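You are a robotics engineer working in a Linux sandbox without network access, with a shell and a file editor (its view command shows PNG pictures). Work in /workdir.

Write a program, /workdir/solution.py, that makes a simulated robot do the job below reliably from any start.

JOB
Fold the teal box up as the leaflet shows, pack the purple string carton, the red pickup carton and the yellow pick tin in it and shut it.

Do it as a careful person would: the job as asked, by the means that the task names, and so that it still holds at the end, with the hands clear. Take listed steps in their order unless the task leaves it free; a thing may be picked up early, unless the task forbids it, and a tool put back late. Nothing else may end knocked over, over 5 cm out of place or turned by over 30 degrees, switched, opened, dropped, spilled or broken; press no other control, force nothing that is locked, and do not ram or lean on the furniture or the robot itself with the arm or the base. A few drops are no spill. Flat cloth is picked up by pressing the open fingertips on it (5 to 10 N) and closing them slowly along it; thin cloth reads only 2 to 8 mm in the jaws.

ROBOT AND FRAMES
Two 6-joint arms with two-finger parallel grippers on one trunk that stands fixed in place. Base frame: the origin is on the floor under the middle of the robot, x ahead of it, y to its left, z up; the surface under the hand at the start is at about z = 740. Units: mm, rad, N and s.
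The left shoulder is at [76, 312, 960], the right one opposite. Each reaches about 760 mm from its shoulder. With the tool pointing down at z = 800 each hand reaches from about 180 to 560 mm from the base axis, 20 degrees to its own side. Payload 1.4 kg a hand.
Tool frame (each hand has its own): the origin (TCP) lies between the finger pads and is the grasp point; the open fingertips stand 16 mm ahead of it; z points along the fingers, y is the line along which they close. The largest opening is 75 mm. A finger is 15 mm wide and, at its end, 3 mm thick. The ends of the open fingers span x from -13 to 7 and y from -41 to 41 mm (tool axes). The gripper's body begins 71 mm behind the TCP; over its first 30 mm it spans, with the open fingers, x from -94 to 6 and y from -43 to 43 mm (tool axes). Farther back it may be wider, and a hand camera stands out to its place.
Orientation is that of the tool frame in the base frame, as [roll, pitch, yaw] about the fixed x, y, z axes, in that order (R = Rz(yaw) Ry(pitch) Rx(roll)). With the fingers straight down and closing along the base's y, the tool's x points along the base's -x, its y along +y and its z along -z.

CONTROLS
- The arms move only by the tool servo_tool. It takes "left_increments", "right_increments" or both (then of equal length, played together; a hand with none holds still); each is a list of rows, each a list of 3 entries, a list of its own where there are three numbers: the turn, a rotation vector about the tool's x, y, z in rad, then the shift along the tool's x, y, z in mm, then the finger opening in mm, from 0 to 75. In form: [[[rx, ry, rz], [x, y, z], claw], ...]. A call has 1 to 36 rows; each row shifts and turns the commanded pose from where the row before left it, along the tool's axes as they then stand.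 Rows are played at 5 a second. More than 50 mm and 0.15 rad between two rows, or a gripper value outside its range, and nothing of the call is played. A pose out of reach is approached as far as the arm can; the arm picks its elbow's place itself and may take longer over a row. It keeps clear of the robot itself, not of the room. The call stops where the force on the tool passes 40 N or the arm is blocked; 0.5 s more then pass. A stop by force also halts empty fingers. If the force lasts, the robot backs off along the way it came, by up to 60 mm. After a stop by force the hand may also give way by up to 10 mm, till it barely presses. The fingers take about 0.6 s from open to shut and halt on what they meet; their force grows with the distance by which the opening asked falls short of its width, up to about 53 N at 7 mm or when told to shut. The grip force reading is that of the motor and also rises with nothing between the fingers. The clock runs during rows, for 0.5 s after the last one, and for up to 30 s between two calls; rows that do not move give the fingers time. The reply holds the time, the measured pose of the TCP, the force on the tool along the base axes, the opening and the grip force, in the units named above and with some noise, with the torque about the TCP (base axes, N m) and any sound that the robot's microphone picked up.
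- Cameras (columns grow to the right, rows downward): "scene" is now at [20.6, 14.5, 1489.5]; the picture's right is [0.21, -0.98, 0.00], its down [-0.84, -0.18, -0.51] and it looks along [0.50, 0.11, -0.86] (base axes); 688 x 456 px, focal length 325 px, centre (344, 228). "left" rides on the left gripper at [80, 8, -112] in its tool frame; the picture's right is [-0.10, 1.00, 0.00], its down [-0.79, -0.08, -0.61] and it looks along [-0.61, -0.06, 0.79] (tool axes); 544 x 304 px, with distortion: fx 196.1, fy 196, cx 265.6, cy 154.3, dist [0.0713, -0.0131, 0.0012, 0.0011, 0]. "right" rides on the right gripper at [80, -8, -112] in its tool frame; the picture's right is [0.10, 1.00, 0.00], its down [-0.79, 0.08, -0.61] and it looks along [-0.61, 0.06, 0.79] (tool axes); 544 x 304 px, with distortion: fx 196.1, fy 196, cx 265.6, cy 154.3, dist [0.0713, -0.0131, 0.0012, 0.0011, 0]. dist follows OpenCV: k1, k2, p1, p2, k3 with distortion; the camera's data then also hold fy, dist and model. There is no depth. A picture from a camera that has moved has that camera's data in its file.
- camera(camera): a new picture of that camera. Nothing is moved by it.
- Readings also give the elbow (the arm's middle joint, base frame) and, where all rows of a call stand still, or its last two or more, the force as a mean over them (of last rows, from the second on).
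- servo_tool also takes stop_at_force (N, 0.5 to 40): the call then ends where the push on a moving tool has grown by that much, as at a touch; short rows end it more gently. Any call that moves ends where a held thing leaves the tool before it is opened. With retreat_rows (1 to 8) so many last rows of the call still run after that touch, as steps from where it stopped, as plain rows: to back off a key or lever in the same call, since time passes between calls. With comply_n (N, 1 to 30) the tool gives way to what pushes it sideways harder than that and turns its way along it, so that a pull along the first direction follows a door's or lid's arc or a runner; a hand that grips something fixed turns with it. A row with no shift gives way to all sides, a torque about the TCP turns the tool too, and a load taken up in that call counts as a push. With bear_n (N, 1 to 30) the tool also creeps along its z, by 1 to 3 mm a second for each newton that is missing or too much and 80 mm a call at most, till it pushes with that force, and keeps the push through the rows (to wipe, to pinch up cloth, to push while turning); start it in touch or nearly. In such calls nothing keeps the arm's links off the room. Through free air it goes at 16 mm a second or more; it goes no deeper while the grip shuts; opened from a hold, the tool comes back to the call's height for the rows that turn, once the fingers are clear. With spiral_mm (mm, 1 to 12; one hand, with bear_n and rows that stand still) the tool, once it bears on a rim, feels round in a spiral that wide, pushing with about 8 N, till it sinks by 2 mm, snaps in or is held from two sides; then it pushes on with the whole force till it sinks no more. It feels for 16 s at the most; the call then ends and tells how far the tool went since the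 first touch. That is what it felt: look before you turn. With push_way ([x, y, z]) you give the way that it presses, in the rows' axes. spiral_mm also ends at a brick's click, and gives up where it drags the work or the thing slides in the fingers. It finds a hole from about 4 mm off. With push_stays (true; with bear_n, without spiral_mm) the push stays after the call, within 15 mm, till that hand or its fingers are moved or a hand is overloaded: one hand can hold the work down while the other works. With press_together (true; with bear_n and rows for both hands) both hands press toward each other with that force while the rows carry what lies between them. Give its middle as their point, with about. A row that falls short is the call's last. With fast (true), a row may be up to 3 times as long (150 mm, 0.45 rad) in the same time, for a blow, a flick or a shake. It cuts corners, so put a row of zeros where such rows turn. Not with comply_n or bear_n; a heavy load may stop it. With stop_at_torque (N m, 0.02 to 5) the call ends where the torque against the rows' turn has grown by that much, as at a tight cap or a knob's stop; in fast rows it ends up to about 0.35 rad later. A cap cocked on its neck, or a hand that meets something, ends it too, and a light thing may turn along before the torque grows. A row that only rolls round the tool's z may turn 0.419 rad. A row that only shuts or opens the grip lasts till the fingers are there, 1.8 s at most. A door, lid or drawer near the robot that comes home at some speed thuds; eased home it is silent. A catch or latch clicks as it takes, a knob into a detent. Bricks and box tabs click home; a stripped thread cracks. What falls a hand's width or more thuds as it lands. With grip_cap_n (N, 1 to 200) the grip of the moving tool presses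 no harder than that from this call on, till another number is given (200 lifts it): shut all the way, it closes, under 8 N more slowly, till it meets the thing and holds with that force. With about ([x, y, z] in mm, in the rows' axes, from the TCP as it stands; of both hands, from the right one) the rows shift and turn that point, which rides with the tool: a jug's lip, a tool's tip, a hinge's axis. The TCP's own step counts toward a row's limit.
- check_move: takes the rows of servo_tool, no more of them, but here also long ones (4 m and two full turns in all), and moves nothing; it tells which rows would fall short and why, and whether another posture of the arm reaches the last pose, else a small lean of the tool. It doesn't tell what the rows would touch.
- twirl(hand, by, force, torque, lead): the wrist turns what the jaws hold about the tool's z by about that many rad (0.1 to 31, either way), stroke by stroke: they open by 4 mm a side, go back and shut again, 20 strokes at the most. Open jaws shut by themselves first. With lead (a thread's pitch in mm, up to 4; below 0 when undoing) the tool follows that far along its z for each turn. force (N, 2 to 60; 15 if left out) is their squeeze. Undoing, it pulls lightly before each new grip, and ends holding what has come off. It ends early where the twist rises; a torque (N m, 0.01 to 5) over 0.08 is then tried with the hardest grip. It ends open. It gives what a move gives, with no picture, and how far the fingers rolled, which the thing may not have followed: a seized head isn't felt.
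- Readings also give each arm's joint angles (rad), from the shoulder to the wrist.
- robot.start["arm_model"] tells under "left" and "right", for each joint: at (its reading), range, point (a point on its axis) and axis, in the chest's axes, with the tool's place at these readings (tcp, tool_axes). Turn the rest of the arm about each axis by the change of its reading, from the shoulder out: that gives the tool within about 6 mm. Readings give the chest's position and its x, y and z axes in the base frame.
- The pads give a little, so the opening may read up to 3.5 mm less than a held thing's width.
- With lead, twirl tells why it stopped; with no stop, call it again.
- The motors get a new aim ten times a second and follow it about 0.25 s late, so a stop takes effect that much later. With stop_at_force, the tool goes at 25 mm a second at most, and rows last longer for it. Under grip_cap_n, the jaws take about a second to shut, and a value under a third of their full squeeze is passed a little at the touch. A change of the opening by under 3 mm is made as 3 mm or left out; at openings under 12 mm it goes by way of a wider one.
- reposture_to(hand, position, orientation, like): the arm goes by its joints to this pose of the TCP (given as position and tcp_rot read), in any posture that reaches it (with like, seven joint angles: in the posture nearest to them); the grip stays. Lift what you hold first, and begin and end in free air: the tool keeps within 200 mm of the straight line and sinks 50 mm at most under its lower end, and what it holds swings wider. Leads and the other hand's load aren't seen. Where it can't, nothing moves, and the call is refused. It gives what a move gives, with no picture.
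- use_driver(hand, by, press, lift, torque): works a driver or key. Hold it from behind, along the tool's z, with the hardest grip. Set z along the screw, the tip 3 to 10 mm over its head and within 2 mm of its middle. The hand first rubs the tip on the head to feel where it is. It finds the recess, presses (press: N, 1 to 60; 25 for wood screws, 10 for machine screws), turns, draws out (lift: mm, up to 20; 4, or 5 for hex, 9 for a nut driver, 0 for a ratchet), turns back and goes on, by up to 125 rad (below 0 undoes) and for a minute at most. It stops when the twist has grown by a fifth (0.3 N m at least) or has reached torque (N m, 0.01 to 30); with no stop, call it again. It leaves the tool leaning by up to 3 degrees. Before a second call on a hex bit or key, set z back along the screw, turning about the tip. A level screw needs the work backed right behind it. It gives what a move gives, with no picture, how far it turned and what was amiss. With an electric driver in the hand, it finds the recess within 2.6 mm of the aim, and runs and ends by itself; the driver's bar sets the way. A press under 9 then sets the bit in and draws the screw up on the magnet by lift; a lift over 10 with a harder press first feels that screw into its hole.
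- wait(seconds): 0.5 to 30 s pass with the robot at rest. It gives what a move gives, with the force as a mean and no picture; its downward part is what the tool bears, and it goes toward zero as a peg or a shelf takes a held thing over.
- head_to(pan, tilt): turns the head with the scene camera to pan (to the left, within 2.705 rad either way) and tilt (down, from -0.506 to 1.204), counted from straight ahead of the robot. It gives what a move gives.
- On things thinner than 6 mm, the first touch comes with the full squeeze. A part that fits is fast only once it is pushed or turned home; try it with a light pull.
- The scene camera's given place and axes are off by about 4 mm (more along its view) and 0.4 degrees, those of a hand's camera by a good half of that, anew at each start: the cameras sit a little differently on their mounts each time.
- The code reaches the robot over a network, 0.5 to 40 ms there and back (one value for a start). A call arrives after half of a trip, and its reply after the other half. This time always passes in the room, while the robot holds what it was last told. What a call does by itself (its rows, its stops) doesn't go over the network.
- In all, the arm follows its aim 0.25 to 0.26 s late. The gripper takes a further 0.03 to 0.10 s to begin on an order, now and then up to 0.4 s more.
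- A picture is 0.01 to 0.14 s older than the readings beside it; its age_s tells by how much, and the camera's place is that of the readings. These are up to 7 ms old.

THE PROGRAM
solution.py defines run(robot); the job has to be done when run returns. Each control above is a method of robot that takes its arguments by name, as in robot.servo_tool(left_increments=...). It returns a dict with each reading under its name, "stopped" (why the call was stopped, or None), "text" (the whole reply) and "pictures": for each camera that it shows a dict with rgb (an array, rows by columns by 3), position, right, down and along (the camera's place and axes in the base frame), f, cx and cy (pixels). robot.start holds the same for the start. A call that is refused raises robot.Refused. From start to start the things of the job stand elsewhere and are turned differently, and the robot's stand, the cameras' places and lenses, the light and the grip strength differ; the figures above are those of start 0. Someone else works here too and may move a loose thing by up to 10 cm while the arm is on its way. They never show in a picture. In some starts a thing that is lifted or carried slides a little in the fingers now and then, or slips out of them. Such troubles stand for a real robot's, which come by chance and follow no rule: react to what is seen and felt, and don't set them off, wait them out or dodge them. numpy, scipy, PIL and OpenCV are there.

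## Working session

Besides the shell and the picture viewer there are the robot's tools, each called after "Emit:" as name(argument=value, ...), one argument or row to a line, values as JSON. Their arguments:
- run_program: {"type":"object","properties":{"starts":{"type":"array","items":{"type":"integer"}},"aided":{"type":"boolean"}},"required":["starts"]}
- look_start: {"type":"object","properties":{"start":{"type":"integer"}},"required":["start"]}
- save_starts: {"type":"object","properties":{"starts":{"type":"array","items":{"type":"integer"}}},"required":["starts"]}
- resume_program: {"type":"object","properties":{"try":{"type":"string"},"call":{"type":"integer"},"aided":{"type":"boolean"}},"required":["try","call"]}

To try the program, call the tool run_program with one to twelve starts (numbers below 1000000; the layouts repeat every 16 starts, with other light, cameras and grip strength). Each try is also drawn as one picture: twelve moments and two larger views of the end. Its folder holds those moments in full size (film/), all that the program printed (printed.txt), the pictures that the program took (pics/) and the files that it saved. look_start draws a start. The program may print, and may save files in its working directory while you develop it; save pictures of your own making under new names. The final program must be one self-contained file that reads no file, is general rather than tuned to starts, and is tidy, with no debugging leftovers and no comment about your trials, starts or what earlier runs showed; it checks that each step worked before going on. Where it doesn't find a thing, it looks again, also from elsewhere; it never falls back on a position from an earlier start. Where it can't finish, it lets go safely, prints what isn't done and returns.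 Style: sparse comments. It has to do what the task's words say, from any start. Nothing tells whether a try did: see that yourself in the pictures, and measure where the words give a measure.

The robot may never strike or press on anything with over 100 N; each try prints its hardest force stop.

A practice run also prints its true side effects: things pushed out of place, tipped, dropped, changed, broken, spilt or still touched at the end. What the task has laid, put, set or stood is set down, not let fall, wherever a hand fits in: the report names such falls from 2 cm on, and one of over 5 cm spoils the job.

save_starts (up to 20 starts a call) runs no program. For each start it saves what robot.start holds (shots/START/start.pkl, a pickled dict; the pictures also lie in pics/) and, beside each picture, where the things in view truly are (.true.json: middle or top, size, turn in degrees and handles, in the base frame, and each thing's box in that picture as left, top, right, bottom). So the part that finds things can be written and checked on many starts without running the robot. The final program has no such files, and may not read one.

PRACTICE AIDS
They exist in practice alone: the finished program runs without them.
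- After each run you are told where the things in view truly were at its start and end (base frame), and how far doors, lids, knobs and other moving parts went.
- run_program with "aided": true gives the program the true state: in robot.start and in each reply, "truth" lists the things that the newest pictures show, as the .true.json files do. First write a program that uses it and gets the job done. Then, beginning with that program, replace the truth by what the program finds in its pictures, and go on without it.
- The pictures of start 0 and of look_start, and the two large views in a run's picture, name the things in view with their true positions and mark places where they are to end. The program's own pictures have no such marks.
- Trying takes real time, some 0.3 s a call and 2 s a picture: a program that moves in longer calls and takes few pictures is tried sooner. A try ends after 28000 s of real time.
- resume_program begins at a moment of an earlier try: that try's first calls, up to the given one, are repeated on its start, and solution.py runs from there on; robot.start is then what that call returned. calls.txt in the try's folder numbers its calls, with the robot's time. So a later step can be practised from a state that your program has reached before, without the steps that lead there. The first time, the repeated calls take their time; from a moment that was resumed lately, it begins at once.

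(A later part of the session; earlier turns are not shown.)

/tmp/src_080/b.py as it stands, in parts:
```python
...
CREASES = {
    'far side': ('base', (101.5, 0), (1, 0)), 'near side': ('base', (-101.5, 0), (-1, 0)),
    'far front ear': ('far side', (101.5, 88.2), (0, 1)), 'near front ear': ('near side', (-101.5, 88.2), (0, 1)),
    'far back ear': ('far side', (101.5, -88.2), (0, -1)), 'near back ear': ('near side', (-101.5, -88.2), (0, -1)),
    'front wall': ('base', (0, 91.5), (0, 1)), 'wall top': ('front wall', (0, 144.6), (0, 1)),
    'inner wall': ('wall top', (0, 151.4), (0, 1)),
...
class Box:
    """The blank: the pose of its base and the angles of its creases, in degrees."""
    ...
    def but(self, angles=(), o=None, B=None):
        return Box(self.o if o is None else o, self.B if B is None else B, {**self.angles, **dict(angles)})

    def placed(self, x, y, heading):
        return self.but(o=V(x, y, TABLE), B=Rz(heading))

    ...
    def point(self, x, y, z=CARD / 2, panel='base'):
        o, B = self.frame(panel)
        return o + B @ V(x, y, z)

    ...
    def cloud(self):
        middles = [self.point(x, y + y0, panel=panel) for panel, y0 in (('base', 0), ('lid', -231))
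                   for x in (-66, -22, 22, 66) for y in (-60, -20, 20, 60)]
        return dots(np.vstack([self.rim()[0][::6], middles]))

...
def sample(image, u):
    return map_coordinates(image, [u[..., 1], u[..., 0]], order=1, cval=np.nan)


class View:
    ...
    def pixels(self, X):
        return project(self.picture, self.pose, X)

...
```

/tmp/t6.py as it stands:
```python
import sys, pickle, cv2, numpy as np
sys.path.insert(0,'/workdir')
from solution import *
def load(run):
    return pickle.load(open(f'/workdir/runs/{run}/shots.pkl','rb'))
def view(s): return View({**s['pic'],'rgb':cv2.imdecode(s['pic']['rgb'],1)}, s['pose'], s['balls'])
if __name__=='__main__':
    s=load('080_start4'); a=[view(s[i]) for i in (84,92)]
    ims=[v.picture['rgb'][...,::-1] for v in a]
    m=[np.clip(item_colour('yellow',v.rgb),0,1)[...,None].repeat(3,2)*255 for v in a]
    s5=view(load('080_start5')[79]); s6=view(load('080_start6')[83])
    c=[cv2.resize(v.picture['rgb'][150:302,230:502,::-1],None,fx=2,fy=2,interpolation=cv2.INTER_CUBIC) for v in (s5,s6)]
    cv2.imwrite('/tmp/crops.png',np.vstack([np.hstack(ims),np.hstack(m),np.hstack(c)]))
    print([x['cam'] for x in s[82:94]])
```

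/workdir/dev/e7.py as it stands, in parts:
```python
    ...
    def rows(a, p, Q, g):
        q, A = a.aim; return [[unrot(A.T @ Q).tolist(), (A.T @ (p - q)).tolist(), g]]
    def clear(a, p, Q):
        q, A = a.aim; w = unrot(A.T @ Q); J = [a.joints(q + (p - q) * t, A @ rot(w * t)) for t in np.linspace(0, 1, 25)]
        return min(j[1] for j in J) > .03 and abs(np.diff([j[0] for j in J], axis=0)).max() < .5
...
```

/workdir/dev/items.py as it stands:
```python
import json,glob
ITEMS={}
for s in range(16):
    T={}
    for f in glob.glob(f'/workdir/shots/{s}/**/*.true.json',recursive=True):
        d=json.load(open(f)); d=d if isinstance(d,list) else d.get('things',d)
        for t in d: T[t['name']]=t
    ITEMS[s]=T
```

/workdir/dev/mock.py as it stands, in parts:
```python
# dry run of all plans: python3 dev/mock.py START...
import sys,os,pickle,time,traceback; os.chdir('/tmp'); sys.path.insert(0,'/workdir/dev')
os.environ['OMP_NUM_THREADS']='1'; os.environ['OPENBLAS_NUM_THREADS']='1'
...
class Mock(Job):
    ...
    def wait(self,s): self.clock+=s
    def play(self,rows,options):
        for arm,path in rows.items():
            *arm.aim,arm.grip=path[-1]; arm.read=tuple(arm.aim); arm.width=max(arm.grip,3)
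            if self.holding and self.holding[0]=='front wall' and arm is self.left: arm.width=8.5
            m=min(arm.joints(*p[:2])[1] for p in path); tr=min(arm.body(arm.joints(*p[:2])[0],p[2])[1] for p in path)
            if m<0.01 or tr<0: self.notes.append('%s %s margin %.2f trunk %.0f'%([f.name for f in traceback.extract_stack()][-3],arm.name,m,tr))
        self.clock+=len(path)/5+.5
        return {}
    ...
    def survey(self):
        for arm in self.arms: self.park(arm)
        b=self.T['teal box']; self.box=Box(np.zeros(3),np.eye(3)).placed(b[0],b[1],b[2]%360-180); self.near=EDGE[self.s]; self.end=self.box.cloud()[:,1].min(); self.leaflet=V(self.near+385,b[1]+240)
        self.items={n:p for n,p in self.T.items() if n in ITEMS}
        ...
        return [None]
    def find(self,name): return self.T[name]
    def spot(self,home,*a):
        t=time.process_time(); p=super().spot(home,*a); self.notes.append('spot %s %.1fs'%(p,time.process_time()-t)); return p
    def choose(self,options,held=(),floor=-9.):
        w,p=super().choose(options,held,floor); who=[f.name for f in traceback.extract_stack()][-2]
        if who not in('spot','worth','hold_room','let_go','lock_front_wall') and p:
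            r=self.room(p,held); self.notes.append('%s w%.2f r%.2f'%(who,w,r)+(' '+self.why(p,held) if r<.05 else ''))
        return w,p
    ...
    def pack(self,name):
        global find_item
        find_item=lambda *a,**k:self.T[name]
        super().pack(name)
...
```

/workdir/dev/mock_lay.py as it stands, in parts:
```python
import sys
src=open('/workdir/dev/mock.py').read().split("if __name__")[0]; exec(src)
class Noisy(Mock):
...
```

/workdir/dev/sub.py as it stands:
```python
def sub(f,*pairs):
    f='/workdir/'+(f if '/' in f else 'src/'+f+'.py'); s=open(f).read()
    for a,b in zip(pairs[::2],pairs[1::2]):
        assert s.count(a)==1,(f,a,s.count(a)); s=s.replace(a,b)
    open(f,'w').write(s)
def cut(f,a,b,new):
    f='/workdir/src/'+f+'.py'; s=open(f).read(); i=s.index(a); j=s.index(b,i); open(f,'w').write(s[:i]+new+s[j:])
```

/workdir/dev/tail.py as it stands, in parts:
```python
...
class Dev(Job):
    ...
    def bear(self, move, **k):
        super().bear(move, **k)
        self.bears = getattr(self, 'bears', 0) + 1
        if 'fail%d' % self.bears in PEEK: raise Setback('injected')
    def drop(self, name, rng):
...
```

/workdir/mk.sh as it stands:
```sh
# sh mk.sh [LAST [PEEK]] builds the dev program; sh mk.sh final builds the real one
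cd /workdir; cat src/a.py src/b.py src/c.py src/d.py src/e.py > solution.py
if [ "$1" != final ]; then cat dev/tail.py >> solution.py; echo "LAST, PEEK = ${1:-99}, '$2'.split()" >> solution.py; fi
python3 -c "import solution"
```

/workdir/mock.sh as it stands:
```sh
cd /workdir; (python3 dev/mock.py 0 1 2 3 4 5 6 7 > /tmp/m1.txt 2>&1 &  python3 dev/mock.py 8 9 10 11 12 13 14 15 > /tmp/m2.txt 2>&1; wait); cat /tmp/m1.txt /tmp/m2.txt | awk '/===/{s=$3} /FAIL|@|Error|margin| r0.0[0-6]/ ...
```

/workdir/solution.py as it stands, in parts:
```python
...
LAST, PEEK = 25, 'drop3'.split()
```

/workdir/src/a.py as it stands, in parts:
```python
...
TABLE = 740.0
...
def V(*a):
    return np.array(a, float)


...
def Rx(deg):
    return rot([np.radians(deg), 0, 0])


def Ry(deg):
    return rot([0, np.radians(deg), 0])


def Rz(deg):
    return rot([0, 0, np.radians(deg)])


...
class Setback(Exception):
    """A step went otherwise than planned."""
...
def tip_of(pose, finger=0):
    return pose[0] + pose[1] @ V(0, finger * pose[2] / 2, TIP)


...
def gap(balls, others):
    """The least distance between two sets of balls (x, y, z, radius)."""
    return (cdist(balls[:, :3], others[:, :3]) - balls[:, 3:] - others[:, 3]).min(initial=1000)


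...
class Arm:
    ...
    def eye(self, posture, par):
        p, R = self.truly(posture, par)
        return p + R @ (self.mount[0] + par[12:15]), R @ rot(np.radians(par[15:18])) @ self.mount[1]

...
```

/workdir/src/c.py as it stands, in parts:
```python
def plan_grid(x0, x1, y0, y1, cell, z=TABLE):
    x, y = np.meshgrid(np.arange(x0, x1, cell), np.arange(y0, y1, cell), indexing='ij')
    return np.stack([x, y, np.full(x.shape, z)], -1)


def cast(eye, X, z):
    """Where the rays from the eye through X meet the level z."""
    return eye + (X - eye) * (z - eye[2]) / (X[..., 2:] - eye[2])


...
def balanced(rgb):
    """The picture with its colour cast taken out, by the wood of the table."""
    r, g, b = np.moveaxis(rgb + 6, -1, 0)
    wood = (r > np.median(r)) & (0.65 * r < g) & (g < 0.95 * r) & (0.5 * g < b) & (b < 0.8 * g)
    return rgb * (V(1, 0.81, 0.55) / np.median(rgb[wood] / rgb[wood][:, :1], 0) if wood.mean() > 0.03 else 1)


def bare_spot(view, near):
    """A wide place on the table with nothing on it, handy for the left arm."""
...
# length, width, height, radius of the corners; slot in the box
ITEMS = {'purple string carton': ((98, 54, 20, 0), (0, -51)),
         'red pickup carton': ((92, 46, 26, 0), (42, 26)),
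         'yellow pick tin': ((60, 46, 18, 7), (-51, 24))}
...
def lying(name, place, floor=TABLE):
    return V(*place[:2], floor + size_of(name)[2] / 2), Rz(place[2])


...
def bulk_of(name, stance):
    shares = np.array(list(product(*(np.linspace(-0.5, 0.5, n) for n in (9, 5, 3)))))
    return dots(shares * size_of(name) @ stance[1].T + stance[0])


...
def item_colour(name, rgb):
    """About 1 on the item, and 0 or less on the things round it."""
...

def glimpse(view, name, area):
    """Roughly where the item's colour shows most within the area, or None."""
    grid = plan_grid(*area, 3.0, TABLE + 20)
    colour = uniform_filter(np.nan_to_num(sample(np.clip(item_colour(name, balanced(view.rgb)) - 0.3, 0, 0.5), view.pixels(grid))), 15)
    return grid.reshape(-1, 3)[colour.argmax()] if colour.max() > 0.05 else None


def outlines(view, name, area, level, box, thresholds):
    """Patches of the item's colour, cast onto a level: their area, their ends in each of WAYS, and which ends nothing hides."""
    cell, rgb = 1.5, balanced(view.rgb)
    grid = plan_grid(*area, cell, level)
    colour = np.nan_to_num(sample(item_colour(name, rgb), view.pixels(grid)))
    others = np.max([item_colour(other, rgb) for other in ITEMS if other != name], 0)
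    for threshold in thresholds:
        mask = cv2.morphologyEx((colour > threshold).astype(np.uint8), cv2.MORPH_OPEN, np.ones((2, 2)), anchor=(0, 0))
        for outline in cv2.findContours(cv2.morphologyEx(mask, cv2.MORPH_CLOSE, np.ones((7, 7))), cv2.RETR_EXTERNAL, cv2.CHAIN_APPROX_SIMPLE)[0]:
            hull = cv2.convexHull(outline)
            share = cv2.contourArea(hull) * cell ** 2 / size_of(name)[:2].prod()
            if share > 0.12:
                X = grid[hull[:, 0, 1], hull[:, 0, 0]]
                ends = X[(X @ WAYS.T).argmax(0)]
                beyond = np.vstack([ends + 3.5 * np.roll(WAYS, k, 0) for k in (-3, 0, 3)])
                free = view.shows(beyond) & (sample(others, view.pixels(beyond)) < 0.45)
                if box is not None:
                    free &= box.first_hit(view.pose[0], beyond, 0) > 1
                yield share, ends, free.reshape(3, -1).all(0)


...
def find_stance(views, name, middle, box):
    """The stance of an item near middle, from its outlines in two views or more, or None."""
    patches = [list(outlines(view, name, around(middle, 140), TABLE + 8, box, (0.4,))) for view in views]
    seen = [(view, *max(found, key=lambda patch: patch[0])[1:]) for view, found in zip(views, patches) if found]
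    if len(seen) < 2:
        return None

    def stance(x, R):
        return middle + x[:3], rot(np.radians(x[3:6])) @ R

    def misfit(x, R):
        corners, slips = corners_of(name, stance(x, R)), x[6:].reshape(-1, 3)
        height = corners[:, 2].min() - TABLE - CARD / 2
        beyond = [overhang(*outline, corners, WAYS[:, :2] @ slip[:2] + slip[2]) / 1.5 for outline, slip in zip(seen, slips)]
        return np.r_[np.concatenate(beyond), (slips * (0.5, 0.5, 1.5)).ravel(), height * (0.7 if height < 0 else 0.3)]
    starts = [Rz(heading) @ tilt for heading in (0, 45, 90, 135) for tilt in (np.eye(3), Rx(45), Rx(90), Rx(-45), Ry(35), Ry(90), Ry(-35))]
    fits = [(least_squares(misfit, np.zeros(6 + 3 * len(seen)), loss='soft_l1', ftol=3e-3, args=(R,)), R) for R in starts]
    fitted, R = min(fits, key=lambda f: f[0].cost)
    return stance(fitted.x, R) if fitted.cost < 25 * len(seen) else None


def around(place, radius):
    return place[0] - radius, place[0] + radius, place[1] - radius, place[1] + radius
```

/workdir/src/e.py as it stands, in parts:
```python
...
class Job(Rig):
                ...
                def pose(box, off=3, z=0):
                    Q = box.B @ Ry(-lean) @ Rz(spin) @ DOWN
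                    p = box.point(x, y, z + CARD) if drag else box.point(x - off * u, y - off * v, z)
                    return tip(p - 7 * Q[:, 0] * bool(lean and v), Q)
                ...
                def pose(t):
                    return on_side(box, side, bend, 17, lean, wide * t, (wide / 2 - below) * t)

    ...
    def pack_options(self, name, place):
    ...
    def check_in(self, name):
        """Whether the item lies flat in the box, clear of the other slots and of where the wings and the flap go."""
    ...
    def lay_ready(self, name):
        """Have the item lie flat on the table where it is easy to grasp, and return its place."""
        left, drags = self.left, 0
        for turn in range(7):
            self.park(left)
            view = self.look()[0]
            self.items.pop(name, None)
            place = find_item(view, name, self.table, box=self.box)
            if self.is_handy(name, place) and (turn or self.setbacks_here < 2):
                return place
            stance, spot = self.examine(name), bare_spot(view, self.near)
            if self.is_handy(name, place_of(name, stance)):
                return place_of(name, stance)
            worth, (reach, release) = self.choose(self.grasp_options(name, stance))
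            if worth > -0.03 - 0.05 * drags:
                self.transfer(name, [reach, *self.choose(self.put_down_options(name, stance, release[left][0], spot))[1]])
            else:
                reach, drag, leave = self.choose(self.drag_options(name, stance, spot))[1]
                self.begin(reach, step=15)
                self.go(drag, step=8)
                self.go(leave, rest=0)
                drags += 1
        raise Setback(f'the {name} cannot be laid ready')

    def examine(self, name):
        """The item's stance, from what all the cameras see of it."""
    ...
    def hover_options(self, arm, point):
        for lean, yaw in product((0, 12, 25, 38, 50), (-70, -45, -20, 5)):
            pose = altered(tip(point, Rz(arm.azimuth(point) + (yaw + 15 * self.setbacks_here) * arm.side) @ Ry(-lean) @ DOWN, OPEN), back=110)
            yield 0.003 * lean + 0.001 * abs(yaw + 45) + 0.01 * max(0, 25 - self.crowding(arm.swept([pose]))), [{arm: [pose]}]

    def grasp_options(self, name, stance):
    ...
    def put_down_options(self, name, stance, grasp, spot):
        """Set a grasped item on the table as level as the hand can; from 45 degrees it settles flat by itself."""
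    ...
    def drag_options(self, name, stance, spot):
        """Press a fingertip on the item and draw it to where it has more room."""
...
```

```bash
cd /workdir; cat > /tmp/t9.py <<'E'
import sys; sys.path.insert(0,'/tmp')
from t6 import *
import time, solution
D=pickle.load(open('/tmp/itemviews.pkl','rb')); ims=[]
ls=solution.least_squares; costs=[]
def spy(*a,**k):
    r=ls(*a,**k); costs.append(r.cost); return r
solution.least_squares=spy
for (run,k,a),(_,_,b) in list(zip(D[::2],D[1::2]))[::5]:
    vs=[view(a),view(b)]; box=Box(*b['box'])
    n=min(ITEMS,key=lambda n:np.linalg.norm(V(*b['truth'][n]['centre'])-b['pose'][0]-200*b['pose'][1][:,2])); t=b['truth'][n]
    m=glimpse(vs[0],n,(170,800,-450,550)); t0=time.time(); costs.clear()
    s=find_stance(vs,n,m,box)
    print(run,k,n[:3],'glimpse',(m-t['centre']).round(),'->',s and ((s[0]-t['centre']).round(1),'tilt %.0f'%np.degrees(np.arccos(abs(s[1][2,2])))),'cost %.1f'%min(costs),'%.1fs'%(time.time()-t0))
    if len(ims)<8 and k%2:
        spot=bare_spot(vs[0],box.o[0]-130); im=np.ascontiguousarray(vs[0].picture['rgb'][...,::-1]); cv2.circle(im,tuple(vs[0].pixels(spot).astype(int)),6,(0,0,255),2); ims.append(im[40:340,60:460])
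cv2.imwrite('/tmp/crops.png',np.vstack([np.hstack(ims[:3]),np.hstack(ims[3:6])]))
E
python3 /tmp/t9.py
python3 - <<'E'
import sys; sys.path.insert(0,'/workdir/dev')
from sub import *
sub('dev/mock.py',"def play(self,rows,options):","def play(self,rows,despite,options):","    def find(self,name): return self.T[name]\n","    def check_in(self,name): self.packed[name]=V(*ITEMS[name][1],0); self.items.pop(name,None); return True\n    def examine(self,name):\n        self.notes.append('FAIL examine'); return lying(name,self.T[name])\n",
"        global find_item\n","        global find_item,bare_spot\n        bare_spot=lambda *a:V(420,110,740)\n")
E
```

```text
076_start1 71 pur glimpse [-16.  14.  10.] -> (array([-6.3, -5.6, -0.8]), 'tilt 1') cost 17.4 0.8sTraceback (most recent call last):
  File "/tmp/t9.py", line 14, in <module>
    print(run,k,n[:3],'glimpse',(m-t['centre']).round(),'->',s and ((s[0]-t['centre']).round(1),'tilt %.0f'%np.degrees(np.arccos(abs(s[1][2,2])))),'cost %.1f'%min(costs),'%.1fs'%(time.time()-t0))
                                                                                                                                                               ~~~^^^^^^^
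ValueError: min() iterable argument is empty
```

View /tmp/crops.png

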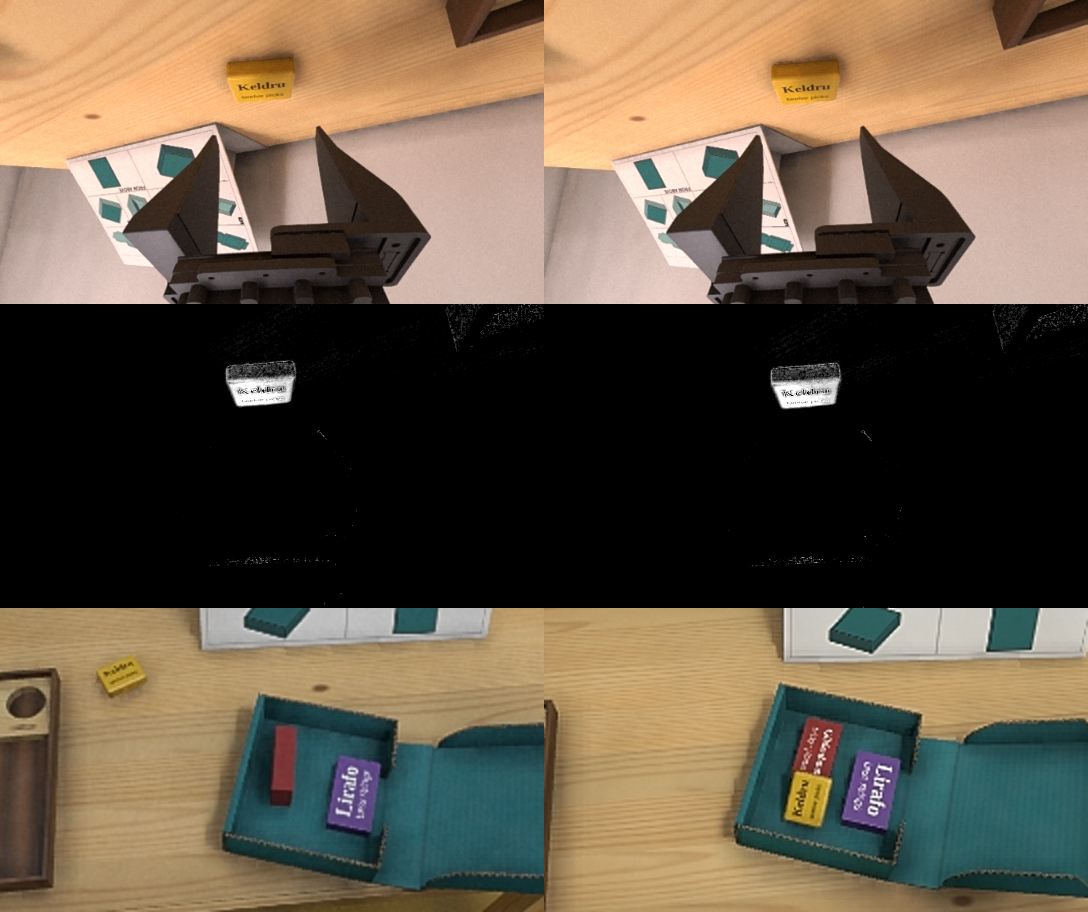

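```bash
cd /workdir; sed -i "s/min(costs)/min(costs,default=-1)/; s/ and k%2:/:/" /tmp/t9.py; python3 /tmp/t9.py
```

```text
076_start1 71 pur glimpse [-16.  14.  10.] -> (array([-6.3, -5.6, -0.8]), 'tilt 1') cost 17.4 0.8s
076_start1 93 yel glimpse [-469.  303.   11.] -> None cost -1.0 0.0s
077_start1 71 pur glimpse [-13.  20.  10.] -> (array([-7.3, -6. , -0.9]), 'tilt 1') cost 18.0 0.8s
077_start11 87 yel glimpse [55. 22. 11.] -> (array([-1.1, 13.7,  4.5]), 'tilt 6') cost 42.1 0.7s
077_start5 79 pur glimpse [-31.   0.  10.] -> (array([ 0.4, -0.2, -0.2]), 'tilt 3') cost 9.4 0.7s
077_start9 73 pur glimpse [-12.  15.  10.] -> (array([ 3.3, -4.4, -0.8]), 'tilt 0') cost 12.1 0.8s
079_start1 76 yel glimpse [-453.  275.   11.] -> None cost -1.0 0.0s
079_start13 75 red glimpse [-21.   7.   7.] -> (array([4.5, 1.4, 1. ]), 'tilt 1') cost 4.9 0.8s
079_start5 71 pur glimpse [-31.   0.  10.] -> (array([ 0.2, -0.1, -0.1]), 'tilt 3') cost 8.1 0.7s
079_start6 84 yel glimpse [-1.  3. 11.] -> (array([-3.9,  0.1,  3. ]), 'tilt 7') cost 5.2 0.6s
079_start7 85 yel glimpse [-15.  -9.  11.] -> (array([-7.6, -4.5, -0.5]), 'tilt 2') cost 10.7 0.6s
080_start12 70 red glimpse [ -9. -21.   7.] -> (array([-1.9,  0.9,  0.4]), 'tilt 0') cost 6.9 0.7s
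080_start2 70 pur glimpse [-28.  -1.  10.] -> (array([2.3, 2.2, 0.1]), 'tilt 3') cost 13.3 0.7s
080_start25 78 yel glimpse [-343.  220.   11.] -> None cost -1.0 0.0s
080_start3 70 pur glimpse [ -1. -17.  10.] -> (array([-1.1,  3. ,  0.1]), 'tilt 0') cost 13.9 0.8s
080_start4 71 pur glimpse [-16. -16.  10.] -> (array([ 3.7, -2.3, -1.2]), 'tilt 2') cost 12.8 0.7s
080_start5 72 pur glimpse [-31.   0.  10.] -> (array([-0.2, -0.4,  0.5]), 'tilt 3') cost 9.5 0.7s
080_start8 69 pur glimpse [-14.  14.  10.] -> (array([-4.2, -9.3, -0.6]), 'tilt 0') cost 15.0 0.8s
```

```bash
cd /workdir; cat > /tmp/t10.py <<'E'
import sys; sys.path.insert(0,'/tmp')
from t6 import *
D=pickle.load(open('/tmp/itemviews.pkl','rb')); rows=[]
for run,k,s in D:
    if (run,k) in (('076_start1',93),('077_start11',87),('080_start25',78)):
        v=view(s); b=balanced(v.rgb); m=np.clip(np.stack([item_colour(n,b) for n in ITEMS],-1)[...,[0,2,1]],0,1)*255
        rows.append(np.hstack([v.picture['rgb'][60:380,:560,::-1],m[60:380,:560].astype(np.uint8)]))
cv2.imwrite('/tmp/crops.png',np.vstack(rows))
E
python3 /tmp/t10.py
```

```text
(no output)
```

View /tmp/crops.png

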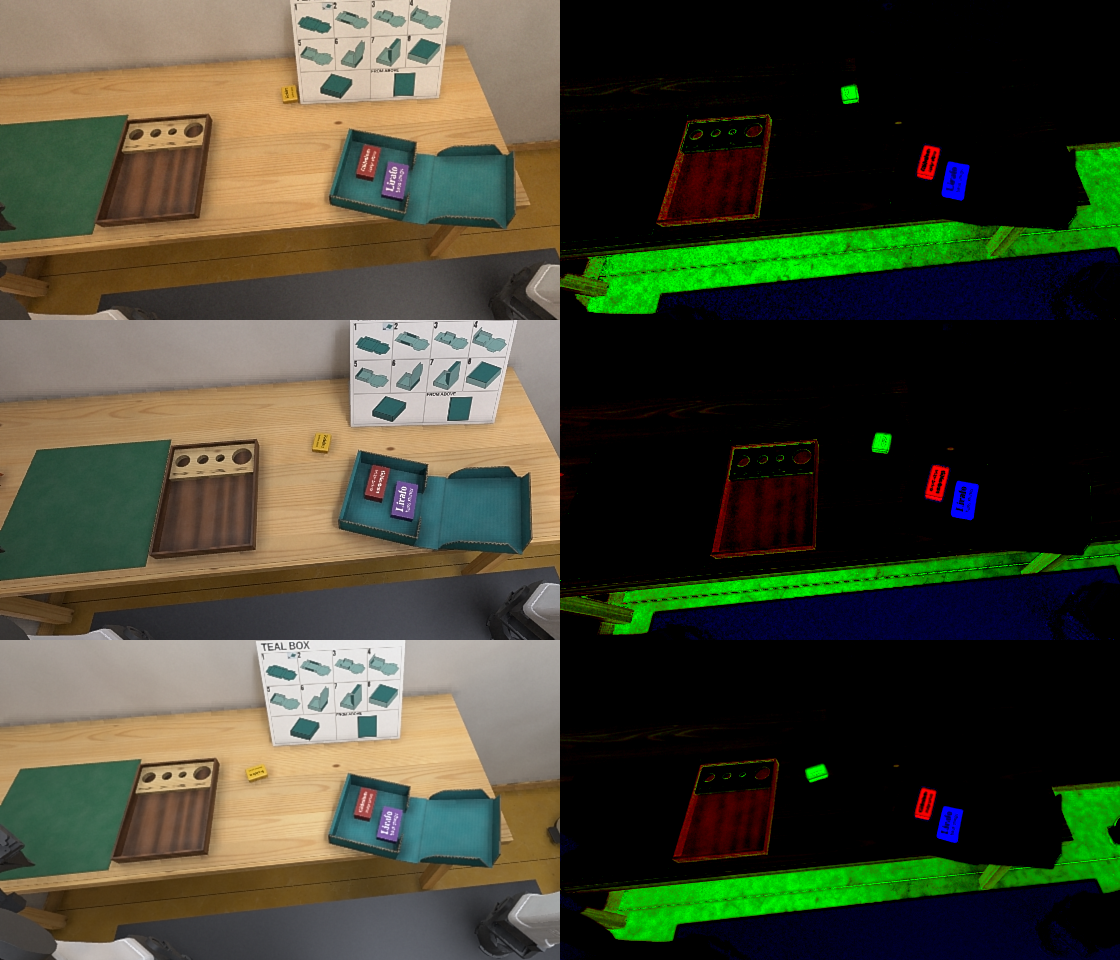

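```bash
cd /workdir; python3 - <<'E'
import sys; sys.path.insert(0,'/workdir/dev')
from sub import *
cut('c','def glimpse(','def outlines(','''def glimpse(view, name, area):
    """Roughly where a small patch of the item's colour shows within the area, or None."""
    grid = plan_grid(area[0] - 90, area[1], area[2] - 90, area[3], 3.0, TABLE + 20)
    colour = np.nan_to_num(sample(np.clip(item_colour(name, balanced(view.rgb)) - 0.3, 0, 0.5), view.pixels(grid)))
    patch = (cv2.GaussianBlur(colour, (0, 0), 7) - 2 * cv2.GaussianBlur(colour, (0, 0), 30))[30:, 30:]
    return grid[30:, 30:].reshape(-1, 3)[patch.argmax()] if patch.max() > 0.04 else None


''')
cut('c','    patches = [list(outlines','    if len(seen) < 2','''    seen = []
    for view in views:
        due = cast(view.pose[0], middle, TABLE + 8)
        patches = [(share * np.exp(-np.linalg.norm(ends.mean(0) - due) / 40), ends, free)
                   for share, ends, free in outlines(view, name, around(due, 130), TABLE + 8, box, (0.45,)) if share < 3.5]
        if patches:
            seen.append((view, *max(patches, key=lambda patch: patch[0])[1:]))
''')
E
sh mk.sh 25 drop2; sed -i 's/\[::5\]/[2::4]/' /tmp/t9.py; python3 /tmp/t9.py; sh mock.sh
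```

```text
076_start1 81 yel glimpse [-12.  -7.  11.] -> (array([-10.1,  -5.9,   2.3]), 'tilt 6') cost 7.0 0.6s
076_start8 76 pur glimpse [-11. -10.  10.] -> (array([-1.6, -9.4, -1.9]), 'tilt 1') cost 16.2 0.8s
077_start1 71 pur glimpse [-13.  -4.  10.] -> (array([-7.5, -6. , -0.9]), 'tilt 0') cost 18.5 0.7s
077_start11 82 red glimpse [-3.  5.  7.] -> (array([ 0.3, -0.3,  0.2]), 'tilt 2') cost 8.1 0.7s
077_start4 88 red glimpse [-5. -2.  7.] -> (array([ 0.9, -2. ,  1.9]), 'tilt 3') cost 14.1 0.7s
077_start5 90 red glimpse [-13.   6.   4.] -> (array([-12.1,   5.9,  29.5]), 'tilt 73') cost 6.6 0.8s
077_start9 78 red glimpse [-1. -5.  7.] -> (array([ 1.2, -3.9, -0.7]), 'tilt 0') cost 9.9 0.7s
079_start1 76 yel glimpse [-12.  -7.  11.] -> (array([-10.5,  -5.8,   2.9]), 'tilt 6') cost 6.0 0.6s
079_start13 70 pur glimpse [ 1. -3. 10.] -> (array([3.7, 1.9, 1.3]), 'tilt 1') cost 16.5 0.7s
079_start14 71 red glimpse [-6. -6.  7.] -> (array([-2.2, -1.7, -0.7]), 'tilt 1') cost 7.8 0.7s
079_start5 81 yel glimpse [-5.  1. 11.] -> (array([-0.9,  0. , -1.5]), 'tilt 3') cost 12.2 0.6s
079_start7 67 pur glimpse [-13. -12.  10.] -> (array([-7.8, -5.2,  2. ]), 'tilt 3') cost 11.0 0.6s
079_start7 85 yel glimpse [-15.  -6.  11.] -> (array([-7.7, -4.4, -0.6]), 'tilt 1') cost 10.8 0.5s
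080_start12 65 pur glimpse [-5. -2. 10.] -> (array([-2.,  3.,  2.]), 'tilt 2') cost 8.2 0.6s
080_start15 73 red glimpse [-6. -2.  7.] -> (array([-2.1, -0.2,  1.1]), 'tilt 2') cost 12.5 0.7s
080_start2 80 yel glimpse [ 0.  5. 11.] -> (array([-0.9,  1.2,  3.3]), 'tilt 7') cost 8.5 0.6s
080_start25 82 yel glimpse [-11.  -1.  11.] -> (array([-4.9,  0.4,  1. ]), 'tilt 3') cost 17.6 0.6s
080_start3 70 pur glimpse [-1.  1. 10.] -> (array([-0.9,  3.1,  0.1]), 'tilt 0') cost 14.8 0.7s
080_start3 88 yel glimpse [ 1.  4. 11.] -> (array([-2.3,  4.1,  5.2]), 'tilt 8') cost 16.6 0.5s
080_start4 87 yel glimpse [-4. -3. 11.] -> (array([ 1.7, -2.9,  0.8]), 'tilt 7') cost 11.7 0.6s
080_start6 71 pur glimpse [-4.  6. 10.] -> (array([-4.2,  0.3,  4.9]), 'tilt 6') cost 7.7 0.7s
080_start8 74 red glimpse [ -8. -11.   7.] -> (array([ -4.9, -10. ,  -0.2]), 'tilt 0') cost 8.6 0.7s
3: 5 take hold of the blank | 77s cpu 1 | [ 325. -272.    1.] take_hold w-0.05 r0.05
4: 21 set the box ready | 533s cpu 2 | [ 375. -165.  -15.] spot [ 375. -165.  -15.] 1.6s; arrange w0.06 r0.06
4: 23 pack the red pickup ca | 705s cpu 2 | [ 375. -165.  -15.] FAIL examine; lay_ready w0.20 r0.20; lay_ready w0.20 r0.20; FAIL examine; lay_ready w0.20 r0.20; lay_ready w0.20 r0.20; FAIL e
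4: 24 pack the yellow pick t | 729s cpu 1 | [ 375. -165.  -15.] is_handy w-0.04 r0.04 J3:l@0.1; pack w-0.04 r0.04 J3:l@0.1; pack w-0.04 r0.04 J3:l@0.1
```

View /tmp/crops.png

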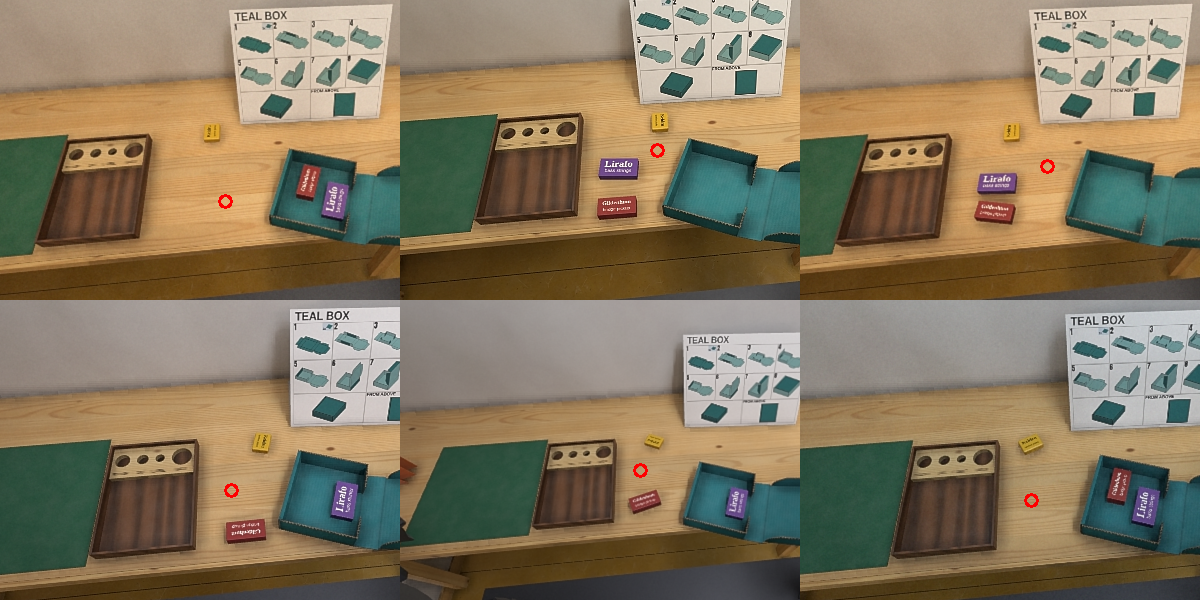

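```bash
cd /workdir; cat > /tmp/t11.py <<'E'
import sys; sys.argv=['x']; __name__='m'
exec(open('/workdir/dev/mock.py').read())
j=Mock(4); j.survey(); j.box=j.box.placed(375,-165,-15).but(dict(zip(CREASES,(90,90,90,90,87,87,90,88,92,8,20,68,90,90))))
n='red pickup carton'; p=j.T[n]; print(j.T); j.items.pop(n); j.items.pop('purple string carton')
print(gap(bulk_of(n,lying(n,p)),j.box.cloud())); j.choose(j.pack_options(n,p)); print(j.notes)
import time
# planner timing and worth on some awkward stances
j.box=j.box.placed(405,-120,-20); j.packed={'purple string carton':V(0,-51,0)}; j.items={}
B=j.box
for x,y,z,R in ((10,35,26,Rz(9)@Rx(90)),(20,58,16.2,np.eye(3)),(0,45,27,Rx(35)),(-50,30,35,Ry(35)),(30,30,49,Ry(90)),(20,30,16.2,Rz(60))):
    s=B.point(x,y,z),B.B@R; t=time.time(); j.notes=[]
    w,(reach,rel)=j.choose(j.grasp_options(n,s)); t1=time.time()-t
    w2,pl=j.choose(j.put_down_options(n,s,rel[j.left][0],V(430,120,740))); t2=time.time()-t
    w3,(a,b,c)=j.choose(j.drag_options(n,s,V(430,120,740)))
    h=[j.choose(j.hover_options(a_,s[0]),{o:(*o.rest[:2],0)})[0] for a_,o in (j.arms,j.arms[::-1])]
    print((x,y,z),'grasp %.2f w%.0f'%(w,rel[j.left][0][2]),(tip_of(rel[j.left][0])-B.o)@B.B,'put %.2f'%w2,'drag %.2f'%w3,(tip_of(b[j.left][-1])-tip_of(b[j.left][0]))@B.B,'hover',np.round(h,2).tolist(),'%.1f %.1f %.1f'%(t1,t2,time.time()-t))
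E
python3 /tmp/t11.py
```

```text
{'teal box': array([ 490., -215.,  159.]), 'purple string carton': array([501.,  70.,  39.]), 'red pickup carton': array([354.,   7., -75.]), 'yellow pick tin': array([645.,  39.,  64.])}
19.100502023183264
['<module> w0.18 r0.19']
(10, 35, 26) grasp 0.12 w36 [10. 35. 20.] put -0.16 drag 0.19 [-18.7  -6.6   0.7] hover [0.12, 0.2] 0.1 0.2 0.4
(20, 58, 16.2) grasp -0.04 w56 [20.  58.  10.2] put 0.20 drag 0.19 [-22.3 -26.3   0.4] hover [0.12, 0.2] 0.1 0.1 0.4
(0, 45, 27) grasp 0.16 w56 [ 0.  44.2 28.1] put 0.16 drag 0.19 [ 11.5 -16.2  -0.9] hover [0.12, 0.2] 0.1 0.2 0.4
(-50, 30, 35) grasp 0.20 w56 [-50.  30.  29.] put 0.16 drag 0.19 [34.7  2.8 -1.4] hover [0.16, 0.2] 0.1 0.1 0.4
(30, 30, 49) grasp 0.20 w56 [30. 30. 43.] put -0.28 drag 0.18 [-19.9  -1.6   0.9] hover [0.12, 0.18] 0.1 0.2 0.5
(20, 30, 16.2) grasp -0.29 w56 [20.  30.  10.2] put -0.29 drag 0.18 [-19.8  -1.6   0.9] hover [0.12, 0.2] 0.1 0.4 0.7
```

```bash
cd /workdir; python3 - <<'E'
import sys; sys.path.insert(0,'/workdir/dev')
from sub import *
sub('e',"if worth > -0.03 - 0.05 * drags:","if worth > 0.02 - 0.05 * drags:")
sub('dev/tail.py',"        if 'fail%d' % self.bears in PEEK: raise Setback('injected')","        k = int(abs(self.robot.start['left_position'][0] * 1370 + self.robot.start['right_position'][1] * 110)) % 36\n        if 'fail' in PEEK and self.bears == k and k < 21: raise Setback('injected at %d' % k)")
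E
sh mk.sh 99 "drop2 fail"
```

```text
(no output)
```

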